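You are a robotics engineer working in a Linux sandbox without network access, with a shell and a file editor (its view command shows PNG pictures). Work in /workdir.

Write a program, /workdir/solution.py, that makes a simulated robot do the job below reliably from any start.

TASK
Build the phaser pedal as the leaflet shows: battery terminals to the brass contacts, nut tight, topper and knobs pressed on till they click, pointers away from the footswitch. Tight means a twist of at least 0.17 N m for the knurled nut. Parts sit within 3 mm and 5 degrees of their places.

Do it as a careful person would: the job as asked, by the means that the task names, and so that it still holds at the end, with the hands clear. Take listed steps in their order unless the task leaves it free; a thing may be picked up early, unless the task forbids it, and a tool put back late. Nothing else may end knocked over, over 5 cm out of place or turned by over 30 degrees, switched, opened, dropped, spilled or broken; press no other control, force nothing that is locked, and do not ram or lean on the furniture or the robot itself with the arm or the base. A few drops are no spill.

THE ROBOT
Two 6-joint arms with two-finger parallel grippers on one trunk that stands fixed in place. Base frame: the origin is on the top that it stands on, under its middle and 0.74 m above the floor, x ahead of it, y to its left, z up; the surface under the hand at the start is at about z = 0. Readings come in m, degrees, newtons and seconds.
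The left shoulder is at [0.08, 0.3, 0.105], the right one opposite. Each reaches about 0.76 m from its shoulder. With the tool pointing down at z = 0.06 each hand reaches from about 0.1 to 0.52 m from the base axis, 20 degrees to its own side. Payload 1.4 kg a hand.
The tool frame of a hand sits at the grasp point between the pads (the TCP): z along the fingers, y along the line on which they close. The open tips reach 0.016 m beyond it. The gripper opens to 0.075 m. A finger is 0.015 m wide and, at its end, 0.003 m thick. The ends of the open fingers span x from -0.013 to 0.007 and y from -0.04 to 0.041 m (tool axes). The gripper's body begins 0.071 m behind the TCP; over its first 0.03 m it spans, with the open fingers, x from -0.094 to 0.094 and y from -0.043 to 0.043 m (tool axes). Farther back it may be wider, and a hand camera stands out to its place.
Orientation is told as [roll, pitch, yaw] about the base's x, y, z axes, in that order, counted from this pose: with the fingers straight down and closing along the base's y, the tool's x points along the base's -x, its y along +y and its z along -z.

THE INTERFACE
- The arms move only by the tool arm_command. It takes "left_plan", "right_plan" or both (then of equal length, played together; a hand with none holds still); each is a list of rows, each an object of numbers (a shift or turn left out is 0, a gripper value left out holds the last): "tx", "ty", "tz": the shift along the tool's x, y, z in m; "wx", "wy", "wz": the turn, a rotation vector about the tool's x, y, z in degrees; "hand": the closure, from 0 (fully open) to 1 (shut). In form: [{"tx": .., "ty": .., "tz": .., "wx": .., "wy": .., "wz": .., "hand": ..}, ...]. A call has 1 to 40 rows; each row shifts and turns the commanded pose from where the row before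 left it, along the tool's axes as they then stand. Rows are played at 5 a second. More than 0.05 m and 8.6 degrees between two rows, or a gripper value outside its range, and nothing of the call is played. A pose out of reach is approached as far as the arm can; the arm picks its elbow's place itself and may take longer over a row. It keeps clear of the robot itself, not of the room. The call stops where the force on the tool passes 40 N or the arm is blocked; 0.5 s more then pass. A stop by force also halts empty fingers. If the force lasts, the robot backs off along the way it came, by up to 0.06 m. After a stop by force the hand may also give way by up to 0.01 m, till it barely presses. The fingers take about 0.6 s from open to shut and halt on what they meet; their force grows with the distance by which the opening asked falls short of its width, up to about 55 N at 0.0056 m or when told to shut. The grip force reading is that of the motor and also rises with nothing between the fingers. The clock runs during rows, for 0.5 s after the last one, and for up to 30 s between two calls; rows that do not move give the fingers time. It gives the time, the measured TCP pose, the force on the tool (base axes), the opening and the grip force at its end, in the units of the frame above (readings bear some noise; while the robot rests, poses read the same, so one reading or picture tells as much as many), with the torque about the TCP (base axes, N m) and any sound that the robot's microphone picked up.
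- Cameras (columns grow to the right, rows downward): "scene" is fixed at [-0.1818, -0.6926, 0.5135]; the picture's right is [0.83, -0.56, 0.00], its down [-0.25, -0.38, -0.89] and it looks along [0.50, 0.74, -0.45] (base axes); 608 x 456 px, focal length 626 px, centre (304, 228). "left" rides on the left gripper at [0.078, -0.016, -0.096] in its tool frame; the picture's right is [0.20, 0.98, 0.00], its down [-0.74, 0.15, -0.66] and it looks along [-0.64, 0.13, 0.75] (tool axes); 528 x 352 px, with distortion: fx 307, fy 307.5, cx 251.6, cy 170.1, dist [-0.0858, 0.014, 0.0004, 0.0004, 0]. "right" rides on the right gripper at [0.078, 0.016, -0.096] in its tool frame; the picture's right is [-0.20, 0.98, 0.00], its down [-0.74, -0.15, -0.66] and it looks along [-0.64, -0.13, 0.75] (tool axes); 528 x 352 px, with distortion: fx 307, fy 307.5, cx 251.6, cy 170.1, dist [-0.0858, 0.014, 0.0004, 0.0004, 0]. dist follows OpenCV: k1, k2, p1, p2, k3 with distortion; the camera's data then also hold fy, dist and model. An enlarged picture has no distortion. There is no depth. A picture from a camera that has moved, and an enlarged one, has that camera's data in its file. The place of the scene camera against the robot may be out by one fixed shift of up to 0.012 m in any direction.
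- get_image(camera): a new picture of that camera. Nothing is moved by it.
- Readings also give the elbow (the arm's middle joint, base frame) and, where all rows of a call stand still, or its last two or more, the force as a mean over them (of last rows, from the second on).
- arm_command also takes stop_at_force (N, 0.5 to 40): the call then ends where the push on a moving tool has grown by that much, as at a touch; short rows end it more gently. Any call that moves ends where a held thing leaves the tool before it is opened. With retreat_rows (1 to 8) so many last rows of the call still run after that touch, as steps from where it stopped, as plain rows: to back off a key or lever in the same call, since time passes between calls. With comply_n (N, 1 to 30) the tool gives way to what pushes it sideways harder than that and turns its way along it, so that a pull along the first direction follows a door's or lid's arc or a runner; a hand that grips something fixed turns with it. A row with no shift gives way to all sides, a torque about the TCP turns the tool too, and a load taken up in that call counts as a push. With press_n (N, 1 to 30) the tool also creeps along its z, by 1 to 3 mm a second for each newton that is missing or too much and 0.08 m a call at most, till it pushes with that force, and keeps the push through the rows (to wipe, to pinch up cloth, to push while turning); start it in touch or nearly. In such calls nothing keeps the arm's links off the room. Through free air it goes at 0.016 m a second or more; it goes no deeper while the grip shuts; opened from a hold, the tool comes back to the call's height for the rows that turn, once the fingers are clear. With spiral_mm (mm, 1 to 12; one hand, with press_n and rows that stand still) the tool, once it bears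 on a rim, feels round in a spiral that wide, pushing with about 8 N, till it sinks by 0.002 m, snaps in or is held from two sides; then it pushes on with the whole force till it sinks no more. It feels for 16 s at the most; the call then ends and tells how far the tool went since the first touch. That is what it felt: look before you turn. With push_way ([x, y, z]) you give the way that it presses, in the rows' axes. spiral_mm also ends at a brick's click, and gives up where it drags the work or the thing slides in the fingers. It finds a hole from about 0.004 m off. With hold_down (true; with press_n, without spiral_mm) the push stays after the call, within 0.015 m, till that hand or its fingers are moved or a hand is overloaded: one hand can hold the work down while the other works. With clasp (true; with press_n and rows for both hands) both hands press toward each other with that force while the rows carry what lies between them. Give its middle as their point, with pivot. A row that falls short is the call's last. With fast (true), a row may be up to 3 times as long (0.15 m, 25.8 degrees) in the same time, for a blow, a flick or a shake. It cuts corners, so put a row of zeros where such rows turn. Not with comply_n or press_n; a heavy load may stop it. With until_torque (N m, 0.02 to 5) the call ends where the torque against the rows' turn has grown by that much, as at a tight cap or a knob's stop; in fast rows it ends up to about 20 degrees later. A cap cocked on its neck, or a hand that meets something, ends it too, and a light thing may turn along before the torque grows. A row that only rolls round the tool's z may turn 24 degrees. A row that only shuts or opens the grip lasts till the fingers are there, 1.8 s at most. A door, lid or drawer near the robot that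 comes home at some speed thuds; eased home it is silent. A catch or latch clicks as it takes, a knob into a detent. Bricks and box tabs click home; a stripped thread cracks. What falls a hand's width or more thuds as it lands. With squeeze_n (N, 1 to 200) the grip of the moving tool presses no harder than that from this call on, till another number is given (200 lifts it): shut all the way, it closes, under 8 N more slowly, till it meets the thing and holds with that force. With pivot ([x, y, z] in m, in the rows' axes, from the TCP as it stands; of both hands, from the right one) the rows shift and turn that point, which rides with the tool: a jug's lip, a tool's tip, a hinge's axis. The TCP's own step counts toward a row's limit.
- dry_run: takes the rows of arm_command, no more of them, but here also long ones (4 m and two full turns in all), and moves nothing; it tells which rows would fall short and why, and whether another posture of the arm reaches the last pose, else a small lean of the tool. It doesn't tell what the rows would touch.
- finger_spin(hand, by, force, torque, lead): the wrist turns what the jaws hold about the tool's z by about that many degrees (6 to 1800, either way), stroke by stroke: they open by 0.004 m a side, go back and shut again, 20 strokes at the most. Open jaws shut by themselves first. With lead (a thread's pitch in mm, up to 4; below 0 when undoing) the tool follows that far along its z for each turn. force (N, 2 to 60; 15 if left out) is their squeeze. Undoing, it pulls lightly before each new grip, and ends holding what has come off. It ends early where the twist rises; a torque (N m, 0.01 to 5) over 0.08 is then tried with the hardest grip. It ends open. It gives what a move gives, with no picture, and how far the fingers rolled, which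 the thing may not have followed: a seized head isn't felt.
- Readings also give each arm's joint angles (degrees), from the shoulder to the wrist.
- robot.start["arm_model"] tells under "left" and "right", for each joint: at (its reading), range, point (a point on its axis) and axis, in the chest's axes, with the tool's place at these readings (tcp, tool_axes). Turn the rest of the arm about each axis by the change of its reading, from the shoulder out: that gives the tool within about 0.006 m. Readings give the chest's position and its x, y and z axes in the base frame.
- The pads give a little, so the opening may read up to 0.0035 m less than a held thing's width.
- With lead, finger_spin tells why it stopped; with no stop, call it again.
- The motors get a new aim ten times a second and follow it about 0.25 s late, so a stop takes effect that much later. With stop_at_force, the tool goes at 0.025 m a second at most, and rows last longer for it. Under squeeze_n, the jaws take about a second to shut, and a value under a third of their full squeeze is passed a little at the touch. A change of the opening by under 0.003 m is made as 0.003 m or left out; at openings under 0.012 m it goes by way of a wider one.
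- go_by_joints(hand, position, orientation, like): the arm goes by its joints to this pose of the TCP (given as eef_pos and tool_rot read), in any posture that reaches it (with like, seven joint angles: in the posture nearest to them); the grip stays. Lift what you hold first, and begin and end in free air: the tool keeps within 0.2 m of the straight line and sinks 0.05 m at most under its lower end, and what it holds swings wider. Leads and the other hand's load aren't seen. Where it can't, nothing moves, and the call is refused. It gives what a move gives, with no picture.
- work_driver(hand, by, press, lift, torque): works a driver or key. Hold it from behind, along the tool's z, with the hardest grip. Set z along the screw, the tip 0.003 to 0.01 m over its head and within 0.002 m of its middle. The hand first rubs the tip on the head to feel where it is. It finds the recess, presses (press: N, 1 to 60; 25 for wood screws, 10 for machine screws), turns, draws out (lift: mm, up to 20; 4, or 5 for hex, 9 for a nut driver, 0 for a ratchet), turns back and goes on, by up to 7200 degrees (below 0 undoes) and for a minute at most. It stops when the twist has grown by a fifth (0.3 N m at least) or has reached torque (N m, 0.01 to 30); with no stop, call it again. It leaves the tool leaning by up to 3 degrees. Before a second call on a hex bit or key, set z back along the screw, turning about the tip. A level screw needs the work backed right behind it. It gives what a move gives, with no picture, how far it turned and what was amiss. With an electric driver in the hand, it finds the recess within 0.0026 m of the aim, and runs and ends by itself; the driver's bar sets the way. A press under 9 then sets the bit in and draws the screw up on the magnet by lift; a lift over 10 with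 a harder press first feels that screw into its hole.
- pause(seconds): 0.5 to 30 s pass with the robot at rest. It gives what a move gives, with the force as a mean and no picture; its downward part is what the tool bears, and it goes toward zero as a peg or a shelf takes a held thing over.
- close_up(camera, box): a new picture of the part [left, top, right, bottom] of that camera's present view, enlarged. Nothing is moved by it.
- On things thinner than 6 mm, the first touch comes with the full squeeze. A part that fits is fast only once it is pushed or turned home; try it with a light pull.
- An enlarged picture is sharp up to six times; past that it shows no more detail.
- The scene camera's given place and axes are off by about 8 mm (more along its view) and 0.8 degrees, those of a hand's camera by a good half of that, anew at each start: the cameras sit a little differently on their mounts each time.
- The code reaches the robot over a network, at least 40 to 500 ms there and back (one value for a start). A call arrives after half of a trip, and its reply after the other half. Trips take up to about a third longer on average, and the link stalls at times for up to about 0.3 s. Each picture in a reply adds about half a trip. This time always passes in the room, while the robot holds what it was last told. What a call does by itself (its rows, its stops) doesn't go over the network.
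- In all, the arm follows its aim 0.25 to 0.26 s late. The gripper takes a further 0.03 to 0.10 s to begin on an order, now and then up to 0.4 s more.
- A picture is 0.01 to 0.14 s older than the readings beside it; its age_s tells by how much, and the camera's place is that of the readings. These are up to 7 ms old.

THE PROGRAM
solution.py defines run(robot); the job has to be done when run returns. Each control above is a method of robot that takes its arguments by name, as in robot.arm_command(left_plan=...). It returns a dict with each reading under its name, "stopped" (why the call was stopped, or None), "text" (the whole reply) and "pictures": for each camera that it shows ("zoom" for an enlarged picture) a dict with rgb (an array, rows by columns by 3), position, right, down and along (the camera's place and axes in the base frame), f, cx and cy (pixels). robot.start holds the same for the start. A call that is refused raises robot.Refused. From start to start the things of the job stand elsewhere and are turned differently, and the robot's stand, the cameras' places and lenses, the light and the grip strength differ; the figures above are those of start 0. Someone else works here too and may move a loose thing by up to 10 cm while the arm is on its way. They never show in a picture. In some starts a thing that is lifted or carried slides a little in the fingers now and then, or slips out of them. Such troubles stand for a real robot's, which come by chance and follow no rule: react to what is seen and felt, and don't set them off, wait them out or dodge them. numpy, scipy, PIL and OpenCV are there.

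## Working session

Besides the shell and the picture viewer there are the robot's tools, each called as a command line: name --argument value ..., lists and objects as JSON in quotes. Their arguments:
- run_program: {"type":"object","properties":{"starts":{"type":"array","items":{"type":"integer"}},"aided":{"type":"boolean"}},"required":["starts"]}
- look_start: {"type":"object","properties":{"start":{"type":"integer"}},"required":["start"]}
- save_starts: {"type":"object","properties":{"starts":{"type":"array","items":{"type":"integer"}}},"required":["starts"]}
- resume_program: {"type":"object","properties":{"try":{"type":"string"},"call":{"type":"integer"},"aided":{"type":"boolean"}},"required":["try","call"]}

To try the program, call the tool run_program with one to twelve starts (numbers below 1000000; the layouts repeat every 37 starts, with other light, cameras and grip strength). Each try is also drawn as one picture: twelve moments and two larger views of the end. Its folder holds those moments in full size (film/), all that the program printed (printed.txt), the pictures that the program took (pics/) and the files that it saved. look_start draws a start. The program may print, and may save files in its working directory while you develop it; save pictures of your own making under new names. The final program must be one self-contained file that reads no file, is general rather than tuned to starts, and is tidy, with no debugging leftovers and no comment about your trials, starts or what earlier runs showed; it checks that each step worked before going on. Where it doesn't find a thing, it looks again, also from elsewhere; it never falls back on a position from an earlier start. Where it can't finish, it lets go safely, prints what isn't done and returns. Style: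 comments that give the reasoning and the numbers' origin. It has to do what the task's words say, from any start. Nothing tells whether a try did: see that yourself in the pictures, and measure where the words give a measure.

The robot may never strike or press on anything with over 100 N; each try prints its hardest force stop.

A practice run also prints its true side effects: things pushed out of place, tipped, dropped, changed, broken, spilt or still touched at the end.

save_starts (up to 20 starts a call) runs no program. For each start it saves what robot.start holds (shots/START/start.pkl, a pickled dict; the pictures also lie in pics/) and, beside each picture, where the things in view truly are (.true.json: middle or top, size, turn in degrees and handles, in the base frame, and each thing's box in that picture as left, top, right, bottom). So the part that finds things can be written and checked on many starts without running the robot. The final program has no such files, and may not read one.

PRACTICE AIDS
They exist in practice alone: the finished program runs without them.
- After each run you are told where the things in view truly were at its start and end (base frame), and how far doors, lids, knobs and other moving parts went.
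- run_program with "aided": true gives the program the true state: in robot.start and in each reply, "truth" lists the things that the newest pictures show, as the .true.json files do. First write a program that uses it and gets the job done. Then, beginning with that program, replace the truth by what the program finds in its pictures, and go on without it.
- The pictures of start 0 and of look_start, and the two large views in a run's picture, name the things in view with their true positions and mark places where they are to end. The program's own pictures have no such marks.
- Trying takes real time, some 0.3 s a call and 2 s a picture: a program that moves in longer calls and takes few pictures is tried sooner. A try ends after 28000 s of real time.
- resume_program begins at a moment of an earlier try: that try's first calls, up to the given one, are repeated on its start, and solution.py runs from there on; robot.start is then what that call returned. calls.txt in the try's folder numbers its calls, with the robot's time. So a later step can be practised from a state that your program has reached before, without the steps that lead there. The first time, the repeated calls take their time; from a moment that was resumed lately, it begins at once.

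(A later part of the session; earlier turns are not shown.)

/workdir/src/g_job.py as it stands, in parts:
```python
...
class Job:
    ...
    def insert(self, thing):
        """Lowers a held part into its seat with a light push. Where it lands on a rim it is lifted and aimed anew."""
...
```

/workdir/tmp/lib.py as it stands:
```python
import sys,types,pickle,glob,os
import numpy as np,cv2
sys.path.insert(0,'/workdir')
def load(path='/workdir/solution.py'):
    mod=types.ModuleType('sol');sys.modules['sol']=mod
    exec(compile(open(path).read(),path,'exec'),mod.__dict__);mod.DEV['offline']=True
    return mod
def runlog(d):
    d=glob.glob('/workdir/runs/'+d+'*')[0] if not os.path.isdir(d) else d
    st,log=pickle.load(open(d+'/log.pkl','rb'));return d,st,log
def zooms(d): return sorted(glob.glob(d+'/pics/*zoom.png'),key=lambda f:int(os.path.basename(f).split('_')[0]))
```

run_program --starts '[4,5]' --aided true

```text
start 4: the program ran to its end; ended at 822 s after 536 calls; force stops 0; side effects: none; picture: runs/029_start4/film.png
truly, at the start (base frame, m): pedal base middle [0.298, -0.021, 0.034], turned -94.0 degrees; pedal jack middle [0.226, 0.27, 0.016], turned -91.0 degrees; pedal jack middle [0.281, 0.269, 0.016], turned -91.0 degrees; block battery middle [0.344, 0.228, 0.015], turned -91.0 degrees; phaser circuit board middle [0.246, 0.199, 0.032], turned -91.0 degrees; pedal shell middle [0.298, -0.16, 0.027], turned -93.0 degrees; knurled nut middle [0.234, -0.215, 0.011], turned -3.0 degrees; footswitch topper middle [0.262, -0.26, 0.013], turned -3.0 degrees; pointer knob middle [0.294, -0.218, 0.015], turned -93.0 degrees; pointer knob middle [0.322, -0.264, 0.015], turned -93.0 degrees; pointer knob middle [0.354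, -0.222, 0.015], turned -93.0 degrees; teal band t-shirt middle [0.513, -0.271, 0.032], its own corners (two of the hem, then the upper outer ends) [[0.434, -0.275, 0.001], [0.506, -0.267, 0.001], [0.562, -0.369, 0.001], [0.458, -0.194, 0.001]], the middle of its top edge [0.597, -0.293, 0.005], 21% lying open; pedal electronics board middle [0.286, 0.228, 0.008], turned -91.0 degrees; pedal hardware board middle [0.295, -0.2, 0.005], turned -93.0 degrees; pedal leaflet middle [0.587, 0.295, 0.133], turned -93.0 degrees
truly, at the end (base frame, m): pedal base middle [0.298, -0.021, 0.034], turned -94.0 degrees; pedal jack middle [0.327, -0.005, 0.017], turned 86.0 degrees; pedal jack middle [0.324, -0.041, 0.017], turned -94.0 degrees; block battery middle [0.279, -0.021, 0.016], turned -94.0 degrees; pedal shell middle [0.298, -0.022, 0.028], turned -94.0 degrees; knurled nut middle [0.249, -0.018, 0.053], turned -29.0 degrees; footswitch topper middle [0.249, -0.018, 0.066], turned -4.0 degrees; pointer knob middle [0.345, -0.011, 0.059], turned -93.0 degrees; pointer knob middle [0.343, -0.039, 0.059], turned -93.0 degrees; pointer knob middle [0.317, -0.023, 0.059], turned -94.0 degrees; pedal electronics board middle [0.286, 0.228, 0.008], turned -91.0 degrees; pedal hardware board middle [0.295, -0.2, 0.005], turned -93.0 degrees; teal band t-shirt middle [0.513, -0.271, 0.032], its own corners (two of the hem, then the upper outer ends) [[0.434, -0.275, 0.001], [0.506, -0.267, 0.001], [0.562, -0.369, 0.001], [0.458, -0.194, 0.001]], the middle of its top edge [0.597, -0.293, 0.005], 21% lying open; pedal leaflet middle [0.587, 0.295, 0.133], turned -93.0 degrees
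 55  88.5 done right jack [ 0.06  0.14  0.22 -0.75 -0.43  0.22]
 87 142.3 done left jack [-0.18 -0.1   0.37  0.27 -0.71 -0.62]
124 193.0 done battery [ 0.33  0.02 -0.02 -0.86 -0.46  0.08]
172 270.5 done circuit board [-0.29  0.38  0.02  0.12 -0.22 -0.  ]
216 333.4 done shell [ 0.54 -0.32 -0.23  0.03 -0.02 -0.15]
246 373.5 nut caught at [ 0.62 -2.13  9.83 -0.09 -0.3   0.18]
372 594.4 done nut [  0.09   0.01  -0.38   0.1    0.22 -24.13]
407 643.3 done topper [ 0.02  0.09 -0.43  0.01 -0.08 -0.09]
432 676.8 black knob caught at [ 0.7   1.18 10.28  0.71 -0.54 -0.03]
456 708.2 done black knob [ 0.16 -0.33 -0.87 -0.14  0.16  0.02]
496 761.6 done cream knob [ 1.35 -0.02 -0.9   0.09  0.08  0.69]
533 812.5 done red knob [ 0.67 -0.59 -0.77 -0.13 -0.12  0.32]
real 2259.9028499126434 cpu 65.370138992

start 5: the program ran to its end; ended at 685 s after 502 calls; force stops 0; side effects: none; picture: runs/029_start5/film.png
truly, at the start (base frame, m): pedal base middle [0.258, -0.037, 0.034], turned -93.0 degrees; pedal jack middle [0.229, 0.272, 0.016], turned -88.0 degrees; pedal jack middle [0.284, 0.274, 0.016], turned -88.0 degrees; block battery middle [0.348, 0.236, 0.015], turned -88.0 degrees; phaser circuit board middle [0.251, 0.202, 0.032], turned -88.0 degrees; pedal shell middle [0.291, -0.15, 0.027], turned -87.0 degrees; knurled nut middle [0.235, -0.211, 0.011], turned 3.0 degrees; footswitch topper middle [0.267, -0.253, 0.013], turned 3.0 degrees; pointer knob middle [0.295, -0.208, 0.015], turned -87.0 degrees; pointer knob middle [0.327, -0.25, 0.015], turned -87.0 degrees; pointer knob middle [0.354, -0.204, 0.015], turned -87.0 degrees; teal band t-shirt middle [0.513, -0.271, 0.032], its own corners (two of the hem, then the upper outer ends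) [[0.434, -0.275, 0.001], [0.506, -0.267, 0.001], [0.562, -0.369, 0.001], [0.458, -0.194, 0.001]], the middle of its top edge [0.597, -0.293, 0.005], 21% lying open; pedal electronics board middle [0.29, 0.234, 0.008], turned -88.0 degrees; pedal leaflet middle [0.582, 0.295, 0.133], turned -93.0 degrees; pedal hardware board middle [0.294, -0.19, 0.005], turned -87.0 degrees
truly, at the end (base frame, m): pedal base middle [0.257, -0.035, 0.034], turned -94.0 degrees; pedal jack middle [0.284, -0.055, 0.017], turned -94.0 degrees; pedal jack middle [0.287, -0.019, 0.017], turned 85.0 degrees; block battery middle [0.239, -0.033, 0.016], turned -94.0 degrees; pedal shell middle [0.258, -0.035, 0.028], turned -94.0 degrees; knurled nut middle [0.209, -0.031, 0.053], turned -32.0 degrees; footswitch topper middle [0.209, -0.031, 0.066], turned -4.0 degrees; pointer knob middle [0.305, -0.025, 0.059], turned -93.0 degrees; pointer knob middle [0.303, -0.053, 0.059], turned -94.0 degrees; pointer knob middle [0.277, -0.037, 0.059], turned -95.0 degrees; pedal electronics board middle [0.29, 0.234, 0.008], turned -88.0 degrees; pedal hardware board middle [0.294, -0.19, 0.005], turned -87.0 degrees; teal band t-shirt middle [0.513, -0.271, 0.032], its own corners (two of the hem, then the upper outer ends) [[0.434, -0.275, 0.001], [0.506, -0.267, 0.001], [0.562, -0.369, 0.001], [0.458, -0.194, 0.001]], the middle of its top edge [0.597, -0.293, 0.005], 21% lying open; pedal leaflet middle [0.582, 0.295, 0.133], turned -93.0 degrees
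 56  82.7 done right jack [ 0.39 -0.39  0.28 -0.48 -0.91 -0.02]
 93 134.8 done left jack [ 0.18  0.01  0.21  0.47 -1.24 -0.17]
124 174.5 done battery [-0.02 -0.37  0.43 -1.89 -0.83 -0.09]
155 213.4 done circuit board [-0.07  0.37  0.14  0.22 -0.11  0.28]
204 280.8 done shell [ 0.31 -0.12  0.21 -0.02 -0.08  0.05]
227 309.3 nut caught at [ 0.16 -1.97 10.07 -0.55 -0.15 -0.27]
247 330.5 nut caught at [ 0.51 -2.21 10.08 -0.4  -0.5   0.23]
360 510.4 done nut [ -0.1   -0.35   0.09   0.21  -0.01 -26.4 ]
394 551.5 done topper [-0.07 -0.38 -0.02 -0.38 -0.31 -0.01]
431 594.8 done black knob [ 0.46 -0.54 -0.41  0.37 -0.3  -0.43]
465 635.6 done cream knob [ 0.48 -0.77 -0.49  0.53 -0.14  0.57]
499 676.0 done red knob [ 0.05 -0.71 -0.37  0.16 -0.34 -0.13]
real 1800.4728646278381 cpu 62.531837736
```

View /workdir/runs/029_start4/film.png

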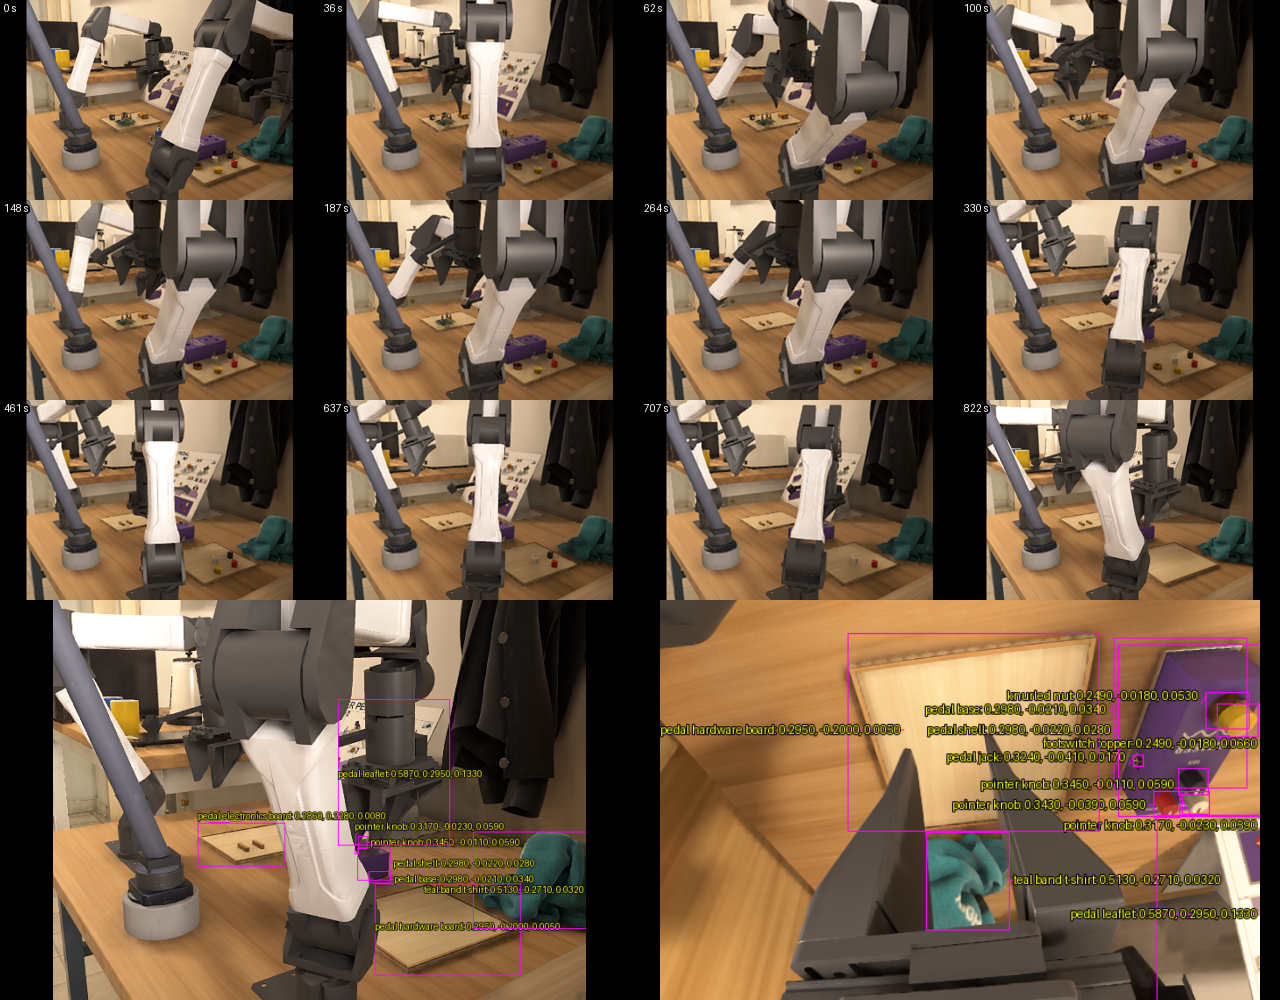

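```bash
cd /workdir; grep -v " see \|fingers\|CHECK\|standby\|  grip " runs/029_start4/trace.txt | cut -c1-135 | sed 's/doubt.*//' | awk 'NR<=118'
```

```text
  3   3.2    found battery l2 0.58/0.78 at [348.89 237.06   6.12] 0.4
  4   3.2    found right jack l3 0.49/0.73 at [287.79 281.49   5.5 ] 0.9
  5   3.2    found left jack l4 0.50/0.74 at [232.42 280.     6.17] 1.0
  8  13.9    found base l6 0.43/0.72 at [316.4  -20.3    1.53] -2.6
 13  26.2    found nut r9 0.56/0.82 at [ 243.53 -219.5     4.87] -2.6
 14  26.2    found topper r10 0.63/0.86 at [ 270.22 -264.74    6.46] -3.1
 15  26.2    found black knob r11 0.54/0.79 at [ 362.86 -225.81    5.99] -3.0
 16  26.2    found cream knob r12 0.52/0.77 at [ 302.59 -222.59    6.47] -3.0
 17  26.2    found red knob r13 0.54/0.81 at [ 330.7  -268.15    5.88] -3.2
 23  44.7   pick right jack: miss [ -0.62  -1.5  -70.68   0.54   0.45  -0.58] 
 25  49.0   pick right jack: miss [  0.07  -0.3  -17.5   -0.17  -0.23  -0.36] 
 27  51.4   pick right jack: miss [ 0.99 -0.71  1.64 -0.25 -0.05 -0.12] 
 29  53.7   pick right jack: miss [ 0.95 -0.43  0.5  -0.15 -0.22 -0.21] 
 30  56.2       arm_command squeeze_n=25.0 F[ 2.  -0.3  0.6] M[-0.05 -0.03 -0.04] w15.2 None | 
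 30  56.2   gripped right jack: opening 15.2
 31  56.2   held right jack: [-0.34  0.31 -0.73 -0.34 -0.39 -0.54]
 34  61.8   watch right jack: miss [ 3.21 -1.79 80.58 -6.22 -5.2  -0.24] 
 37  66.0   watch right jack: miss [ 1.19 -0.9  12.35  0.29 -0.1  -0.05] 
 40  69.1   watch right jack: miss [-1.17  1.47  4.57  0.27  0.37  0.13] 
 43  72.3   watch right jack: miss [-0.58  0.89  6.04  0.22  0.21  0.08] 
 46  75.5   watch right jack: miss [-0.13  0.38  7.42  0.16  0.14  0.07] 
 47  80.4   lowered right jack to 0.0: [ 0.17 -0.12 -0.05 -0.22  0.06  0.06] F 5.7
 50  81.9   watch right jack: miss [-0.01  0.28  0.32 -0.01  0.24  0.17] 
 55  88.5   watch right jack: miss [ 0.06  0.14  0.22 -0.75 -0.43  0.22] 
 55  88.5 done right jack [ 0.06  0.14  0.22 -0.75 -0.43  0.22]
 59 100.0   pick left jack: miss [ -4.75  -0.03 -73.34  -0.2    1.06  -0.19] 
 61 103.8   pick left jack: miss [  1.18   0.72 -17.79  -0.16   0.07   0.28] 
 63 106.2   pick left jack: miss [ 1.12  1.1   2.   -0.04 -0.22 -0.1 ] 
 65 108.5   pick left jack: miss [ 0.77  0.3   1.53 -0.01 -0.09 -0.12] 
 67 110.9   pick left jack: miss [ 0.13 -0.26  0.3  -0.05  0.03 -0.22] 
 68 113.5       arm_command squeeze_n=25.0 F[-1.1 -0.2 -1.2] M[ 0.04 -0.01 -0.02] w15.2 None | 
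 68 113.5   gripped left jack: opening 15.2
 69 113.5   held left jack: [ 0.34  0.5   1.32 -0.62 -0.1  -0.85]
 72 122.5   watch left jack: miss [ 0.37  0.98 85.13 -4.01 -4.04 -0.35] 
 75 126.6   watch left jack: miss [-0.82 -0.2  17.22  0.08 -0.35 -0.15] 
 78 129.8   watch left jack: miss [-0.61 -0.27 10.23  0.3  -0.23 -0.08] 
 79 134.2   lowered left jack to 0.0: [-0.04 -0.49  0.21 -0.1  -0.01  0.01] F 4.8
 82 135.8   watch left jack: miss [ 0.03 -0.72 -0.12 -0.2  -0.41  0.09] 
 87 142.3   watch left jack: miss [-0.18 -0.1   0.37  0.27 -0.71 -0.62] 
 87 142.3 done left jack [-0.18 -0.1   0.37  0.27 -0.71 -0.62]
 90 148.4   pick battery: miss [ -1.26   1.37 -74.36  -0.36  -0.44   0.19] 
 92 152.4   pick battery: miss [ -1.45   0.19 -16.14  -0.14   0.09  -0.23] 
 94 154.7   pick battery: miss [ 1.66 -0.1   1.41 -0.12  0.06 -0.36] 
 96 157.1   pick battery: miss [ 1.23 -0.38  1.79 -0.16 -0.01 -0.05] 
 98 159.4   pick battery: miss [ 0.11 -0.1  -0.15 -0.18  0.13 -0.09] 
 99 161.8       arm_command squeeze_n=25.0 F[ 4.6 -1.7  1.2] M[-0.02  0.13  0.12] w43.3 None | 
 99 161.8   gripped battery: opening 43.3
100 161.8   held battery: [ 0.32  0.44  0.41 -0.59  0.2   0.95]
103 166.8   watch battery: miss [-0.29 -0.93 79.17 -2.54 -2.43 -0.44] 
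106 170.8   watch battery: miss [-0.73  0.99 15.74  0.2  -0.34  0.05] 
109 174.0   watch battery: miss [-0.6   1.26 10.42  0.19  0.21  0.01] 
112 177.2   watch battery: miss [-0.45  1.1   8.88  0.08  0.13 -0.03] 
115 180.4   watch battery: miss [ 0.06  0.28  8.85  0.01  0.07 -0.06] 
116 184.8   lowered battery to 0.0: [ 1.02  0.49  0.31  0.18 -0.21  0.04] F 4.0
119 186.4   watch battery: miss [0.25 0.4  0.32 0.06 0.33 0.23] 
124 193.0   watch battery: miss [ 0.33  0.02 -0.02 -0.86 -0.46  0.08] 
124 193.0 done battery [ 0.33  0.02 -0.02 -0.86 -0.46  0.08]
140 222.9    found circuit board l81 0.44/0.72 at [260.91 195.81  13.76] -2.0
144 232.0   pick circuit board: miss [  1.24   2.77 -79.71   0.22  -0.25   0.55] 
146 235.7   pick circuit board: miss [  0.99  -1.23 -46.21   0.1   -0.39   0.1 ] 
148 238.7   pick circuit board: miss [-1.28 -0.48  1.08  0.07  0.04 -0.09] 
150 241.1   pick circuit board: miss [-0.81  0.04  1.09 -0.04  0.11  0.02] 
152 243.4   pick circuit board: miss [-0.68  0.12 -0.06  0.06  0.16 -0.03] 
153 246.2       arm_command squeeze_n=25.0 F[0.  0.2 0.1] M[-0.02 -0.02  0.  ] w45.2 None | 
153 246.2   gripped circuit board: opening 45.2
154 246.2   held circuit board: [0.86 0.12 0.03 0.08 0.3  0.31]
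157 250.8   watch circuit board: miss [-1.26 -0.88 62.21 -1.4  -1.74  0.07] 
160 254.6   watch circuit board: miss [-0.13 -0.49 17.74 -0.28 -0.5  -0.02] 
163 257.9   watch circuit board: miss [-0.73  0.1  10.59  0.11 -0.12  0.04] 
164 262.5   lowered circuit board to 0.0: [-0.09  0.34 -0.42  0.48 -0.02 -0.03] F 3.4
167 264.1   watch circuit board: miss [-0.4   0.39  0.14  0.36 -0.02  0.03] 
172 270.5   watch circuit board: miss [-0.29  0.38  0.02  0.12 -0.22 -0.  ] 
172 270.5 done circuit board [-0.29  0.38  0.02  0.12 -0.22 -0.  ]
175 270.5    found shell r101 0.41/0.85 at [ 305.35 -164.54    6.02] -4.4
179 284.5   pick shell: miss [ -4.55   0.85 -65.25  -0.04   0.34   0.32] 
181 287.9   pick shell: miss [  0.6    3.17 -32.31   0.06   0.     0.24] 
183 290.4   pick shell: miss [ 2.78  0.27  0.3  -0.12  0.26  0.2 ] 
185 292.8   pick shell: miss [-0.39 -1.58  1.2  -0.18  0.09 -0.  ] 
187 295.1   pick shell: miss [-0.91 -0.94  0.12 -0.01  0.13 -0.01] 
188 297.7       arm_command squeeze_n=25.0 F[-0.6  0.9 -0.6] M[-0.09 -0.03  0.02] w57.7 None | 
188 297.7   gripped shell: opening 57.7
189 297.7   held shell: [ 0.78 -0.15 -0.11  0.06  0.12  0.01]
192 301.9   watch shell: miss [ 1.13  0.55 76.48 -0.58  0.83  0.02] 
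195 305.8   watch shell: miss [-3.26 -3.72 25.02 -1.13  0.92  0.09] 
198 309.1   watch shell: miss [-1.4  -1.4  26.46 -0.33  0.28  0.06] 
201 312.4   watch shell: miss [-0.86 -0.99 26.09  0.02 -0.09  0.07] 
204 315.5   watch shell: miss [-0.89 -1.13 26.54 -0.15 -0.04 -0.22] 
205 319.9   lowered shell to 17.2: [ 1.38 -0.87 13.99 -0.5  -0.38 -0.13] F 0.8
206 321.7   lowered shell to 11.5: [ 1.65 -0.79  6.9  -0.38 -0.39 -0.03] F -1.0
207 323.5   lowered shell to 5.8: [ 1.53 -0.41  1.18 -0.37 -0.29 -0.02] F -1.0
208 325.3   lowered shell to 0.0: [ 1.89 -0.17 -0.6  -0.24 -0.39 -0.02] F 3.1
211 326.9   watch shell: miss [ 0.92 -0.54 -0.55 -0.22 -0.04 -0.03] 
216 333.4   watch shell: miss [ 0.54 -0.32 -0.23  0.03 -0.02 -0.15] 
216 333.4 done shell [ 0.54 -0.32 -0.23  0.03 -0.02 -0.15]
219 338.0   pick nut: miss [ -1.8   -0.5  -82.78  -0.55   1.2   -0.08] 
221 342.0   pick nut: miss [  2.45   1.97 -17.33  -0.25   0.39   0.02] 
223 344.4   pick nut: miss [ 2.53  1.21  0.86  0.13 -0.72 -0.18] 
225 346.7   pick nut: miss [ 1.84  0.18  1.06  0.21 -0.29  0.14] 
227 349.1   pick nut: miss [ 1.71 -0.4   0.67 -0.2  -0.28  0.12] 
228 351.2       arm_command squeeze_n=50 F[0.6 0.2 0.3] M[-0.02  0.03 -0.01] w23.8 None | 
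228 351.2   gripped nut: opening 23.8
229 351.2   held nut: [-0.88 -0.23 -0.11  0.1   0.14 -0.35]
232 355.9   watch nut: miss [ 1.67  4.01 38.07  0.31  0.77  0.22] 
235 359.1   watch nut: miss [-2.17  0.65 26.78 -0.32  0.48  0.07] 
238 362.4   watch nut: miss [-1.96 -0.44 23.84  0.07  0.06  0.11] 
241 365.7   watch nut: miss [-0.11 -0.06 23.49  0.27 -0.09  0.07] 
242 370.1   lowered nut to 12.7: [ 0.68 -1.95  9.42 -0.42 -0.07  0.06] F 2.2
243 371.9   lowered nut to 6.4: [ 0.06 -1.12  9.43 -0.31 -0.07  0.15] F 6.2
246 373.5   watch nut: miss [ 0.62 -2.13  9.83 -0.09 -0.3   0.18] 
246 373.5 nut caught at [ 0.62 -2.13  9.83 -0.09 -0.3   0.18]
249 377.2   watch nut: miss [ 0.28  0.34 26.73 -0.    0.23 -0.15] 
252 380.5   watch nut: miss [ 0.01  0.04 27.9  -0.04  0.14 -0.05] 
255 383.7   watch nut: miss [-1.74 -2.16 24.21 -0.16  0.23 -0.08] 
258 387.1   watch nut: miss [-0.65 -0.84 23.86  0.1   0.03 -0.06] 
261 390.3   watch nut: miss [-0.41 -0.22 23.08  0.1   0.03 -0.06] 
262 394.8   lowered nut to 12.7: [ 0.06 -1.46  9.68 -0.58 -0.04 -0.07] F 2.1
263 396.6   lowered nut to 6.4: [ 0.98 -0.16  5.3  -0.36 -0.23 -0.07] F 3.0
266 398.1   watch nut: miss [ 0.13  0.02  5.61  0.22  0.26 -0.15] 
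```

```bash
cd /workdir; grep -v " see \|fingers\|CHECK\|standby\|  grip \|arm_command\|pick \|gripped" runs/029_start4/trace.txt | cut -c1-125 | sed 's/doubt.*//' | awk '$1>266'; grep FAILED runs/029_start*/trace.txt | cut -c1-150
```

```text
271 406.0   watch nut: miss [ 0.36  0.19  5.62 -0.09  0.4   0.08] 
273 412.6   stroke from 5.62: 220 of 220 []
278 419.4   watch nut: miss [  0.25   0.25   4.98  -0.05   0.34 146.57] 
281 427.6   stroke from 4.98: 220 of 220 []
286 434.2   watch nut: miss [  0.14   0.04   4.36  -0.03  -0.09 -73.64] 
288 441.0   stroke from 4.36: 220 of 220 []
293 447.6   watch nut: miss [ 0.1   0.1   3.76 -0.13  0.13 63.59] 
295 454.3   stroke from 3.76: 220 of 220 []
300 460.9   watch nut: miss [   0.24    0.27    3.04   -0.81   -0.34 -160.17] 
303 469.1   stroke from 3.04: 220 of 220 []
308 475.9   watch nut: miss [  0.32   0.36   2.33  -0.24   0.3  -24.33] 
310 482.8   stroke from 2.33: 220 of 220 []
315 489.5   watch nut: miss [  0.21   0.25   1.76  -0.12   0.06 110.81] 
317 496.1   stroke from 1.76: 220 of 220 []
322 502.9   watch nut: miss [   0.12    0.19    1.18    0.06   -0.02 -114.43] 
325 510.3    turn 85 M 0.08 F 14.2 w 22.2
326 512.2    turn 105 M 0.06 F 13.9 w 22.2
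327 514.2    turn 125 M 0.02 F 14.0 w 22.2
328 516.2    turn 145 M 0.06 F 15.1 w 22.2
329 518.2    turn 165 M 0.03 F 13.9 w 22.2
330 520.2    turn 185 M 0.01 F 14.6 w 22.2
331 522.1    turn 205 M 0.09 F 13.8 w 22.2
332 523.9    turn 220 M 0.03 F 15.2 w 22.2
332 523.9   stroke from 1.18: 220 of 220 []
337 531.3   watch nut: miss [ 0.16  0.17  0.59 -0.06  0.09 19.4 ] 
339 537.1    turn 20 M 0.1 F 14.8 w 22.2
340 539.1    turn 40 M 0.12 F 15.5 w 22.2
341 540.6    turn 46 M 0.07 F 13.9 w 22.2
342 542.6    turn 66 M 0.03 F 13.4 w 22.2
343 544.5    turn 86 M 0.09 F 12.3 w 22.2
344 546.5    turn 106 M 0.02 F 13.2 w 22.2
345 548.4    turn 126 M 0.06 F 15.1 w 22.2
346 550.4    turn 146 M 0.07 F 15.3 w 22.2
347 552.3    turn 166 M 0.08 F 14.8 w 22.2
348 554.3    turn 186 M 0.03 F 15.4 w 22.2
349 556.3    turn 206 M 0.01 F 15.4 w 22.2
350 558.1    turn 220 M 0.02 F 13.4 w 22.2
350 558.1   stroke from 0.59: 220 of 220 []
355 565.2   watch nut: miss [  0.19   0.2   -0.01  -0.17  -0.09 154.24] 
357 571.1    turn 20 M 0.06 F 13.7 w 22.2
358 573.0    turn 40 M 0.12 F 13.8 w 22.2
359 574.6    turn 46 M 0.09 F 13.4 w 22.2
360 576.5    turn 66 M 0.08 F 13.9 w 22.2
361 578.5    turn 86 M 0.06 F 13.1 w 22.2
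362 580.5    turn 106 M 0.09 F 11.4 w 22.2
363 582.4    turn 126 M 0.05 F 14.3 w 22.2
364 584.3    turn 146 M 0.09 F 12.3 w 22.2
365 586.3    turn 166 M 0.44 F 10.7 w 22.2
366 587.9    turn 172 M 0.35 F 15.0 w 22.2
367 589.5    turn 178 M 0.39 F 14.0 w 22.2
367 589.5   stroke from -0.01: 178 of 220 [0.44 0.35 0.39]
372 594.4   watch nut: miss [  0.09   0.01  -0.38   0.1    0.22 -24.13] 
372 594.4 done nut [  0.09   0.01  -0.38   0.1    0.22 -24.13]
385 612.8   held topper: [ 2.02 -0.15  0.18  0.03  0.55  0.03]
388 617.8   watch topper: miss [-0.68  2.87 27.25  0.01  0.6   0.05] 
391 621.0   watch topper: miss [-1.11  0.71 17.3  -0.06  0.39 -0.37] 
394 624.3   watch topper: miss [-0.8   0.22 14.21 -0.08  0.24 -0.21] 
395 628.7   lowered topper to 5.2: [ 0.5   0.46  6.12 -0.14 -0.18 -0.1 ] F 3.3
396 630.2   lowered topper to 1.3: [ 0.12  0.08  0.41 -0.25  0.   -0.09] F 2.5
399 631.8   watch topper: miss [ 0.14 -0.04  0.59 -0.03  0.01 -0.14] 
400 635.0   press 11: F 10.2 [ 0.51 -0.07 -0.04 -0.11 -0.11 -0.14] []
401 636.6   press 15: F 13.9 [ 0.78 -0.18 -0.59 -0.43  0.05 -0.13] []
402 638.1   press 18: F 16.9 [ 0.19  0.08 -1.52 -0.43  0.04 -0.13] ['heard: snap']
407 643.3   watch topper: miss [ 0.02  0.09 -0.43  0.01 -0.08 -0.09] 
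407 643.3 done topper [ 0.02  0.09 -0.43  0.01 -0.08 -0.09]
416 656.4   held black knob: [-0.26 -0.2  -0.01  0.06  0.24  0.34]
419 661.0   watch black knob: miss [-0.73  0.72 38.53  0.46 -0.01  0.04] 
422 664.3   watch black knob: miss [-2.34 -1.7  18.47 -0.32  0.32  0.02] 
425 667.6   watch black knob: miss [-1.23 -0.7  14.3  -0.24  0.42 -0.18] 
428 670.9   watch black knob: miss [-0.2   0.23 12.82 -0.18  0.17 -0.05] 
429 675.2   lowered black knob to 5.9: [ 0.88  1.29  9.66  0.31 -0.47 -0.03] F 5.5
430 676.8   lowered black knob to 1.5: [ 0.68  1.58  9.46  0.44 -0.55 -0.02] F 8.7
432 676.8   watch black knob: miss [ 0.7   1.18 10.28  0.71 -0.54 -0.03] 
432 676.8 black knob caught at [ 0.7   1.18 10.28  0.71 -0.54 -0.03]
435 680.4   watch black knob: miss [ 2.36  1.36 19.11 -0.01 -0.35 -0.21] 
438 683.7   watch black knob: miss [-0.47 -0.8  18.82 -0.43  0.28 -0.2 ] 
441 687.0   watch black knob: miss [-0.54 -1.02 16.55 -0.33  0.15  0.03] 
444 690.2   watch black knob: miss [-0.22 -0.54 14.52 -0.15  0.07  0.04] 
445 694.6   lowered black knob to 5.9: [ 1.15 -0.96  0.55 -0.39 -0.13 -0.24] F 2.5
446 696.2   lowered black knob to 1.5: [ 1.08 -0.87  0.25 -0.14 -0.39 -0.22] F 5.7
449 697.8   watch black knob: miss [ 0.27 -0.33  0.38  0.26 -0.46 -0.15] 
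450 701.3   press 11: F 12.1 [ 0.54 -0.57 -0.19  0.08 -0.47 -0.04] []
451 703.1   press 15: F 13.5 [-0.   -0.17 -1.27 -0.13 -0.28 -0.03] ['heard: snap']
456 708.2   watch black knob: miss [ 0.16 -0.33 -0.87 -0.14  0.16  0.02] 
456 708.2 done black knob [ 0.16 -0.33 -0.87 -0.14  0.16  0.02]
469 726.1   held cream knob: [-0.27 -0.18 -1.06  0.07  0.26  0.12]
472 730.6   watch cream knob: miss [ 1.99  3.61 38.83  2.43 -1.98 -0.54] 
475 733.9   watch cream knob: miss [-0.94 -0.04 21.5  -0.09  0.3  -0.39] 
478 737.2   watch cream knob: miss [-1.82 -0.47 14.27 -0.34  0.43 -0.2 ] 
481 740.5   watch cream knob: miss [-1.1  -0.02 11.11 -0.18  0.17 -0.07] 
484 743.7   watch cream knob: miss [-0.41  0.19 12.07 -0.05  0.09  0.08] 
485 748.2   lowered cream knob to 5.9: [ 0.55  0.25  0.06 -0.3  -0.13  0.18] F 3.0
486 749.8   lowered cream knob to 1.5: [ 1.05  0.07 -0.52 -0.18 -0.11  0.09] F 2.7
489 751.3   watch cream knob: miss [ 0.91  0.29 -0.01  0.06 -0.18 -0.14] 
490 754.8   press 11: F 9.3 [ 0.89  0.45 -0.55  0.08 -0.18 -0.04] []
491 756.5   press 15: F 16.2 [ 1.01  0.19 -2.09 -0.01 -0.18 -0.04] ['heard: snap']
496 761.6   watch cream knob: miss [ 1.35 -0.02 -0.9   0.09  0.08  0.69] 
496 761.6 done cream knob [ 1.35 -0.02 -0.9   0.09  0.08  0.69]
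509 780.0   held red knob: [ 0.13 -0.22 -0.75 -0.06  0.11 -0.06]
512 784.8   watch red knob: miss [ 0.78  4.26 38.31  0.47  0.02 -0.51] 
515 788.0   watch red knob: miss [-1.41  0.86 19.09 -0.38  0.52 -0.51] 
518 791.4   watch red knob: miss [-0.94  0.7  15.29  0.03  0.17 -0.09] 
521 794.5   watch red knob: miss [-0.82  0.23 11.87  0.08  0.07  0.16] 
522 799.0   lowered red knob to 5.9: [ 0.06 -0.53  0.01 -0.3   0.04  0.06] F 2.4
523 800.5   lowered red knob to 1.5: [-0.27 -0.28 -0.4  -0.3   0.04  0.16] F 5.3
526 802.1   watch red knob: miss [ 0.2  -1.25  0.11 -0.16 -0.15 -0.14] 
527 805.6   press 11: F 10.4 [-0.11 -1.18 -0.55 -0.25 -0.26  0.06] []
528 807.3   press 15: F 13.6 [ 0.53 -1.61 -2.23 -0.47 -0.08  0.27] ['heard: snap']
533 812.5   watch red knob: miss [ 0.67 -0.59 -0.77 -0.13 -0.12  0.32] 
533 812.5 done red knob [ 0.67 -0.59 -0.77 -0.13 -0.12  0.32]
runs/029_start4/trace.txt:131 206.8    see black knob l76 0.17/0.32 s45 len 129 d[ 0.76  0.62  5.1  -0.56 -0.04  0.93] FAILED
runs/029_start4/trace.txt:139 222.9    see black knob l80 0.21/0.44 s3 len 142 d[ 1.35  0.17 -1.54  0.09  0.05  0.78] FAILED
runs/029_start4/trace.txt:139 222.9    see cream knob l80 0.17/0.40 s5 len 116 d[-1.83 -0.37  0.42  0.08  0.04  0.21] FAILED
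runs/029_start4/trace.txt:271 406.0    see nut l153 0.13/0.34 s0 len 58 d[-0.02  0.03 -0.09 -0.22  0.13  0.12] FAILED
runs/029_start4/trace.txt:278 419.4    see nut l155 0.10/0.31 s4 len 56 d[ 0.29 -0.25  0.46  0.06 -0.01  0.04] FAILED
runs/029_start4/trace.txt:286 434.2    see nut l157 0.10/0.27 s1 len 58 d[ 0.11  0.09 -0.06 -0.19  0.04  0.13] FAILED
runs/029_start4/trace.txt:293 447.6    see nut l159 0.10/0.28 s0 len 67 d[-0.08 -0.05  0.01  0.02 -0.1  -0.12] FAILED
runs/029_start4/trace.txt:300 460.9    see nut l161 0.09/0.28 s2 len 73 d[-0.27  0.12 -0.29 -0.07 -0.06 -0.07] FAILED
runs/029_start4/trace.txt:308 475.9    see nut l163 0.13/0.29 s4 len 93 d[-0.38 -0.06 -0.11  0.09 -0.28  0.07] FAILED
runs/029_start4/trace.txt:315 489.5    see nut l165 0.09/0.27 s1 len 81 d[ 0.16 -0.06  0.23  0.08  0.   -0.43] FAILED
runs/029_start4/trace.txt:322 502.9    see nut l167 0.13/0.30 s1 len 92 d[-0.1  -0.12  0.12 -0.01  0.    0.19] FAILED
runs/029_start4/trace.txt:337 531.3    see nut l169 0.14/0.31 s2 len 97 d[-0.3  -0.04 -0.15 -0.09 -0.11  0.24] FAILED
runs/029_start4/trace.txt:355 565.2    see nut l171 0.11/0.28 s0 len 84 d[-0.01 -0.02  0.05 -0.05  0.04 -0.11] FAILED
runs/029_start5/trace.txt: 19  35.3    see battery r14 -1.00/0.00 s0 len 0 d[0. 0. 0. 0. 0. 0.] FAILED
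runs/029_start5/trace.txt:150 207.4    see circuit board r88 0.38/0.81 s90 len 598 d[-0.44  0.66 -1.03 -0.07  0.01  0.02] FAILED
```

```bash
cd /workdir; grep "stroke\|turn \|press \|lowered\|standby\|found\|TROUBLE\|heard" runs/029_start5/trace.txt | cut -c1-125 | uniq -f2 | head -90
```

```text
  3   3.1    found circuit board l2 0.48/0.80 at [248.97 203.84  14.38] 4.6
  4   3.1    found battery l3 0.52/0.79 at [341.26 242.86   5.82] 5.1
  5   3.1    found right jack l4 0.48/0.75 at [221.87 277.92   5.22] 4.8
  6   3.1    found left jack l5 0.50/0.78 at [277.21 282.15   4.75] 4.9
  9  17.6    found base l7 0.47/0.76 at [254.88 -37.32   1.5 ] -0.3
 14  27.8    found nut r10 0.55/0.83 at [ 234.85 -210.97    4.06] 4.1
 15  27.8    found topper r11 0.63/0.86 at [ 266.77 -252.54    5.73] 2.9
 16  27.8    found black knob r12 0.53/0.81 at [ 353.24 -202.4     5.79] 3.7
 17  27.8    found red knob r13 0.55/0.83 at [ 326.09 -248.39    6.25] 3.5
 20  35.3   standby 380 -20 0 0 [ 116.81 -177.61  204.99]
 48  75.5   lowered right jack to 0.0: [-0.8  -0.92 -0.31  0.03  0.19  0.07] F 2.5
 56  82.7   standby 380 -20 0 0 [ 118.56 -175.97  204.97]
 85 127.5   lowered left jack to 0.0: [ 0.1  -0.88  0.18 -0.1   0.26  0.03] F 3.0
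 93 134.8   standby 380 -20 0 0 [ 118.73 -176.15  205.  ]
116 167.5   lowered battery to 0.0: [ 0.25  0.14 -0.63  0.44  0.07 -0.2 ] F 3.7
124 174.5   standby 380 -20 0 0 [ 118.26 -176.07  204.93]
147 206.0   lowered circuit board to 0.0: [ 0.61  1.02 -0.86  0.46  0.16  0.22] F 4.6
165 230.7    found shell r97 0.48/0.85 at [ 288.78 -148.6     4.85] 3.6
165 230.7   standby 430 -28 0 0 [ 95.91 171.72 200.08]
169 240.0    found cream knob r99 0.52/0.80 at [ 291.14 -206.3     6.17] 3.4
193 268.9   lowered shell to 17.2: [ 0.47 -0.75 11.81 -0.3   0.1  -0.11] F -1.6
194 270.6   lowered shell to 11.5: [ 0.8  -0.54  7.24 -0.17  0.01 -0.11] F -0.9
195 272.2   lowered shell to 5.8: [ 0.79 -0.33  1.58 -0.34 -0.18 -0.01] F -0.9
196 273.8   lowered shell to 0.0: [ 0.75  0.06 -0.5  -0.22 -0.16 -0.01] F 2.3
204 280.8   standby 430 -28 0 0 [ 95.55 171.7  200.19]
223 306.2   lowered nut to 12.7: [ 0.14 -1.92  9.92 -0.62 -0.28 -0.11] F 2.1
224 307.8   lowered nut to 6.4: [ 0.06 -1.68  9.75 -0.52 -0.28 -0.02] F 7.5
243 327.4   lowered nut to 12.7: [ 0.98 -2.28 10.27 -0.71 -0.39  0.04] F 2.6
244 329.1   lowered nut to 6.4: [ 0.87 -2.16  9.98 -0.7  -0.4   0.03] F 8.7
263 348.4   lowered nut to 12.7: [ 1.54 -0.73  9.51 -0.37 -0.32 -0.04] F 0.0
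264 350.1   lowered nut to 6.4: [ 0.38 -0.42  5.83 -0.26 -0.11  0.04] F 1.6
274 364.5   stroke from 6.21: 220 of 220 []
281 376.8   stroke from 5.58: 220 of 220 []
288 389.2   stroke from 4.97: 220 of 220 []
295 401.5   stroke from 4.24: 220 of 220 []
302 413.7   stroke from 3.69: 220 of 220 []
309 426.0   stroke from 3.09: 220 of 220 []
316 438.3   stroke from 2.42: 220 of 220 []
323 450.6   stroke from 1.81: 220 of 220 []
331 463.2    turn 65 M 0.06 F 12.7 w 22.3
332 465.0    turn 85 M 0.02 F 13.0 w 22.3
333 466.9    turn 105 M 0.04 F 12.8 w 22.3
334 468.8    turn 125 M 0.09 F 13.5 w 22.1
335 470.6    turn 145 M 0.03 F 13.5 w 22.1
336 472.4    turn 165 M 0.04 F 13.6 w 22.1
337 474.3    turn 185 M -0.01 F 12.3 w 22.1
338 476.2    turn 205 M 0.02 F 13.7 w 22.1
339 477.9    turn 220 M 0.05 F 13.1 w 22.1
339 477.9   stroke from 1.13: 220 of 220 []
346 489.6    turn 20 M 0.08 F 13.6 w 22.3
347 491.4    turn 40 M 0.05 F 13.7 w 22.1
348 493.2    turn 60 M 0.02 F 12.3 w 22.1
349 495.1    turn 80 M 0.1 F 12.1 w 22.1
350 496.9    turn 100 M 0.08 F 13.6 w 22.1
351 498.8    turn 120 M 0.08 F 14.3 w 22.1
352 500.6    turn 140 M 0.02 F 14.2 w 22.1
353 502.4    turn 160 M 0.08 F 10.2 w 22.1
354 504.2    turn 180 M 0.3 F 15.3 w 22.1
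355 505.9    turn 186 M 0.68 F 12.1 w 22.3
355 505.9   stroke from 0.52: 186 of 220 [0.3  0.68]
360 510.4   standby 430 -28 0 0 [ 93.97 174.31 200.14]
383 540.0   lowered topper to 5.2: [ 0.11 -1.04  0.5  -0.25 -0.    0.12] F 2.6
384 541.5   lowered topper to 1.3: [ 0.13 -0.97  0.41 -0.25 -0.01  0.13] F 4.3
388 545.6   press 11: F 11.6 [-1.29 -0.22  0.46 -0.32  0.09  0.19] []
389 547.0       arm_command  F[ 0.6  0.6 14.9] M[-0.02  0.07  0.03] w18.9 None | heard: snap
389 547.0   press 15: F 14.9 [-0.65 -0.39 -1.07 -0.22  0.09  0.2 ] ['heard: snap']
394 551.5   standby 430 -28 0 0 [ 94.31 173.91 200.19]
420 583.1   lowered black knob to 5.9: [ 1.09 -1.64  1.37 -0.65  0.04 -0.09] F 0.6
421 584.6   lowered black knob to 1.5: [ 1.12 -1.02  0.42 -0.53  0.06  0.03] F 4.4
425 588.9   press 11: F 10.7 [ 0.54 -0.86 -0.18 -0.01 -0.09 -0.14] []
426 590.4       arm_command  F[ 0.2  0.4 14.6] M[-0.09  0.08  0.03] w15.0 None | heard: snap
426 590.4   press 15: F 14.6 [ 0.02 -0.48 -1.75 -0.1  -0.1  -0.12] ['heard: snap']
431 594.8   standby 430 -28 0 0 [ 94.77 173.19 200.16]
454 623.7   lowered cream knob to 5.9: [ 0.92 -1.42  1.32 -0.19 -0.28 -0.02] F 0.9
455 625.1   lowered cream knob to 1.5: [ 1.28 -0.58 -0.01  0.01 -0.27  0.  ] F 3.1
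459 629.4   press 11: F 10.3 [ 0.79 -0.03 -0.65  0.08 -0.43  0.06] []
460 631.0       arm_command  F[-1.   0.7 13.5] M[-0.13  0.04 -0.01] w15.0 None | heard: snap
460 631.0   press 15: F 13.5 [ 0.81 -0.21 -2.09  0.08 -0.32  0.07] ['heard: snap']
465 635.6   standby 430 -28 0 0 [ 94.81 173.25 200.15]
488 664.6   lowered red knob to 5.9: [ 1.25 -1.29  0.54 -0.53  0.09 -0.1 ] F 0.6
489 666.0   lowered red knob to 1.5: [ 0.99 -1.27  0.19 -0.52  0.08 -0.08] F 4.7
493 670.3   press 11: F 11.7 [ 0.47 -1.35 -0.55 -0.73 -0.13  0.2 ] []
494 671.8       arm_command  F[ 0.4 -0.3 14. ] M[ 0.04  0.01 -0.04] w15.0 None | heard: snap
494 671.8   press 15: F 14.0 [-0.02 -1.26 -2.06 -0.63 -0.23  0.22] ['heard: snap']
```

```bash
cd /workdir; cut -c1-120 runs/024_start1/printed.txt | head -25; python3 - <<'EOF'
import sys;sys.path.insert(0,'tmp')
from lib import *
for run,a,b in(('029_start4',356,369),('029_start5',350,357)):
    d,st,log=runlog(run);C=[e for e in log if e[0]=='call']
    for i in range(a-1,b):
        r=C[i][3]
        if C[i][1]!='close_up': print(i+1,r['right_eef_pos'],r['right_tool_rot'],r['right_force'],r['right_moment'],r['right_gripper_width'],[(t['yaw']) for t in r.get('truth',[]) if t['name'] in('knurled nut','pedal base','pedal shell')])
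EOF
```

```text
353 422.2 3 yaw 108.7 Mz 0.16 Fz 12.3 w 22.1 off [-0.68 -1.85 -0.98] base -93.0 nut -3.0
354 423.7 6 yaw 105.6 Mz 0.17 Fz 13.6 w 22.1 off [-0.85 -1.85 -1.06] base -93.0 nut -6.0
355 425.2 9 yaw 103.4 Mz 0.16 Fz 14.4 w 22.1 off [-1.03 -1.95 -1.13] base -93.0 nut -8.0
356 426.6 12 yaw 100.4 Mz 0.24 Fz 15.4 w 22.1 off [-1.11 -2.14 -1.4 ] base -93.0 nut -11.0
357 428.1 15 yaw 97.6 Mz 0.26 Fz 17.0 w 22.1 off [-1.19 -2.03 -1.58] base -93.0 nut -14.0
358 429.6 18 yaw 95.0 Mz 0.27 Fz 18.2 w 22.1 off [-1.27 -2.13 -1.65] base -93.0 nut -17.0
359 431.0 21 yaw 92.5 Mz 0.36 Fz 17.9 w 22.1 off [-1.45 -2.13 -1.73] base -93.0 nut -19.0
360 432.5 24 yaw 89.8 Mz 0.4 Fz 18.8 w 22.1 off [-1.43 -2.02 -1.81] base -93.0 nut -21.0
361 434.0 27 yaw 86.9 Mz 0.48 Fz 21.6 w 22.1 off [-1.6  -1.81 -1.88] base -93.0 nut -24.0
362 435.4 30 yaw 84.7 Mz 0.51 Fz 20.0 w 22.1 off [-1.69 -1.8  -1.96] base -93.0 nut -26.0
363 436.9 33 yaw 82.0 Mz 0.55 Fz 20.2 w 22.1 off [-1.67 -1.9  -1.94] base -93.0 nut -29.0
364 438.4 36 yaw 79.3 Mz 0.64 Fz 20.3 w 22.1 off [-1.85 -1.79 -2.02] base -93.0 nut -31.0
365 439.8 39 yaw 76.7 Mz 0.7 Fz 22.2 w 22.1 off [-1.83 -1.88 -2.09] base -93.0 nut -33.0
366 441.3 42 yaw 73.7 Mz 0.71 Fz 20.2 w 22.4 off [-1.82 -2.07 -2.26] base -93.0 nut -35.0
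367 442.8 45 yaw 71.1 Mz 0.76 Fz 20.2 w 22.4 off [-1.9  -2.27 -2.43] base -93.0 nut -36.0
368 444.2 48 yaw 67.5 Mz 0.68 Fz 21.3 w 22.7 off [-2.08 -2.66 -2.61] base -93.0 nut -37.0
369 445.7 51 yaw 64.2 Mz 0.69 Fz 20.7 w 23.0 off [-2.37 -2.94 -2.58] base -93.0 nut -37.0
370 447.2 54 yaw 60.8 Mz 0.6 Fz 20.7 w 23.5 off [-2.75 -3.44 -2.66] base -93.0 nut -37.0
371 448.6 57 yaw 57.2 Mz 0.56 Fz 20.3 w 23.5 off [-3.34 -3.93 -2.83] base -93.0 nut -38.0
372 450.1 60 yaw 53.9 Mz 0.46 Fz 21.0 w 23.8 off [-3.72 -4.42 -2.8 ] base -93.0 nut -38.0
373 451.6 63 yaw 50.8 Mz 0.47 Fz 20.5 w 23.5 off [-4.41 -4.61 -2.78] base -93.0 nut -38.0
374 453.0 66 yaw 48.5 Mz 0.61 Fz 19.5 w 23.5 off [-4.7  -4.9  -2.76] base -93.0 nut -38.0
375 454.5 69 yaw 47.0 Mz 0.79 Fz 19.9 w 23.5 off [-4.79 -4.9  -2.75] base -93.0 nut -39.0
376 456.0 72 yaw 44.7 Mz 0.94 Fz 20.0 w 23.5 off [-5.08 -4.8  -2.74] base -93.0 nut -41.0
377 457.4 75 yaw 37.5 Mz 0.24 Fz 21.1 w 22.4 off [-6.95 -4.57 -2.4 ] base -93.0 nut -41.0
356 [0.2507, -0.0114, 0.0701] [0.2, 0.3, 171.3] [0.7, 0.6, 0.7] [-0.12, 0.0, -0.01] 0.0222 [-94.0, -94.0, 144.0]
357 [0.2501, -0.0113, 0.0688] [0.8, -0.3, 151.8] [-0.6, -0.7, 13.7] [0.11, 0.01, 0.06] 0.0222 [-94.0, -94.0, 124.0]
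358 [0.2522, -0.0123, 0.0689] [0.6, 0.3, 132.2] [-1.4, -1.2, 13.8] [-0.09, -0.01, 0.12] 0.0222 [-94.0, -94.0, 104.0]
359 [0.2526, -0.0127, 0.0688] [0.3, 0.3, 126.5] [-0.9, -0.6, 13.4] [-0.12, 0.04, 0.09] 0.0222 [-94.0, -94.0, 99.0]
360 [0.2531, -0.0136, 0.0689] [0.2, 0.6, 106.1] [-0.7, -1.6, 13.9] [0.03, 0.14, 0.08] 0.0222 [-94.0, -94.0, 78.0]
361 [0.2536, -0.0151, 0.0685] [-0.1, 0.3, 86.1] [-1.6, -0.6, 13.1] [-0.01, 0.03, 0.06] 0.0222 [-94.0, -94.0, 58.0]
362 [0.2531, -0.0166, 0.0682] [-0.4, 0.5, 66.2] [-4.6, -7.2, 11.4] [0.27, -0.09, 0.09] 0.0222 [-94.0, -94.0, 38.0]
363 [0.2536, -0.0185, 0.0683] [-0.8, 0.3, 45.9] [0.6, 1.0, 14.3] [-0.11, 0.14, 0.05] 0.0222 [-94.0, -94.0, 18.0]
364 [0.2523, -0.0197, 0.0679] [-1.0, 0.1, 26.7] [-1.3, -0.7, 12.3] [0.27, -0.13, 0.09] 0.0222 [-94.0, -94.0, -1.0]
365 [0.2508, -0.0201, 0.0677] [-1.0, -0.7, 7.7] [1.1, -1.2, 10.7] [0.27, -0.08, 0.44] 0.0222 [-94.0, -94.0, -20.0]
366 [0.2506, -0.0203, 0.0672] [-1.0, -0.9, 2.6] [1.9, 0.4, 15.0] [0.02, -0.01, 0.35] 0.0222 [-94.0, -94.0, -24.0]
367 [0.2504, -0.0204, 0.0668] [-0.8, -0.9, -3.2] [1.4, 1.2, 14.0] [0.07, -0.14, 0.39] 0.0222 [-94.0, -94.0, -29.0]
368 [0.25, -0.0201, 0.0681] [-0.5, -0.7, -3.2] [1.2, 1.8, 1.1] [-0.26, 0.15, 0.13] 0.0222 [-94.0, -94.0, -29.0]
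369 [0.2505, -0.0207, 0.0681] [-0.5, -0.7, -3.4] [-1.0, -0.9, 0.1] [0.0, 0.03, 0.04] 0.0402 [-94.0, -94.0, -29.0]
350 [0.2083, -0.0255, 0.0709] [-1.0, -1.4, 74.0] [0.2, 0.3, 13.6] [0.04, 0.01, 0.08] 0.0221 [-94.0, -94.0, 50.0]
351 [0.2087, -0.0262, 0.0706] [-0.7, -1.6, 53.9] [-0.4, 1.0, 14.3] [-0.12, 0.02, 0.08] 0.0221 [-94.0, -94.0, 30.0]
352 [0.2087, -0.0269, 0.0704] [-0.3, -1.7, 34.4] [-0.1, 1.6, 14.2] [-0.03, -0.08, 0.02] 0.0221 [-94.0, -94.0, 11.0]
353 [0.2083, -0.0273, 0.0701] [0.4, -2.1, 14.9] [-5.4, -3.8, 10.2] [0.08, -0.19, 0.08] 0.0221 [-94.0, -94.0, -9.0]
354 [0.2079, -0.0272, 0.07] [0.8, -1.8, -3.2] [-1.1, 1.4, 15.3] [0.1, -0.26, 0.3] 0.0221 [-94.0, -94.0, -27.0]
355 [0.2077, -0.0273, 0.0699] [1.2, -1.7, -8.9] [-1.0, -2.8, 12.1] [0.11, -0.03, 0.68] 0.0223 [-94.0, -94.0, -31.0]
356 [0.2075, -0.0265, 0.0713] [1.5, -1.6, -8.8] [-1.3, -0.9, -1.1] [0.16, 0.03, 0.02] 0.0223 [-94.0, -94.0, -32.0]
357 [0.208, -0.0252, 0.0723] [1.7, -1.8, -8.7] [-0.9, -0.6, -0.3] [0.03, 0.03, 0.02] 0.0403 [-94.0, -94.0, -32.0]
```

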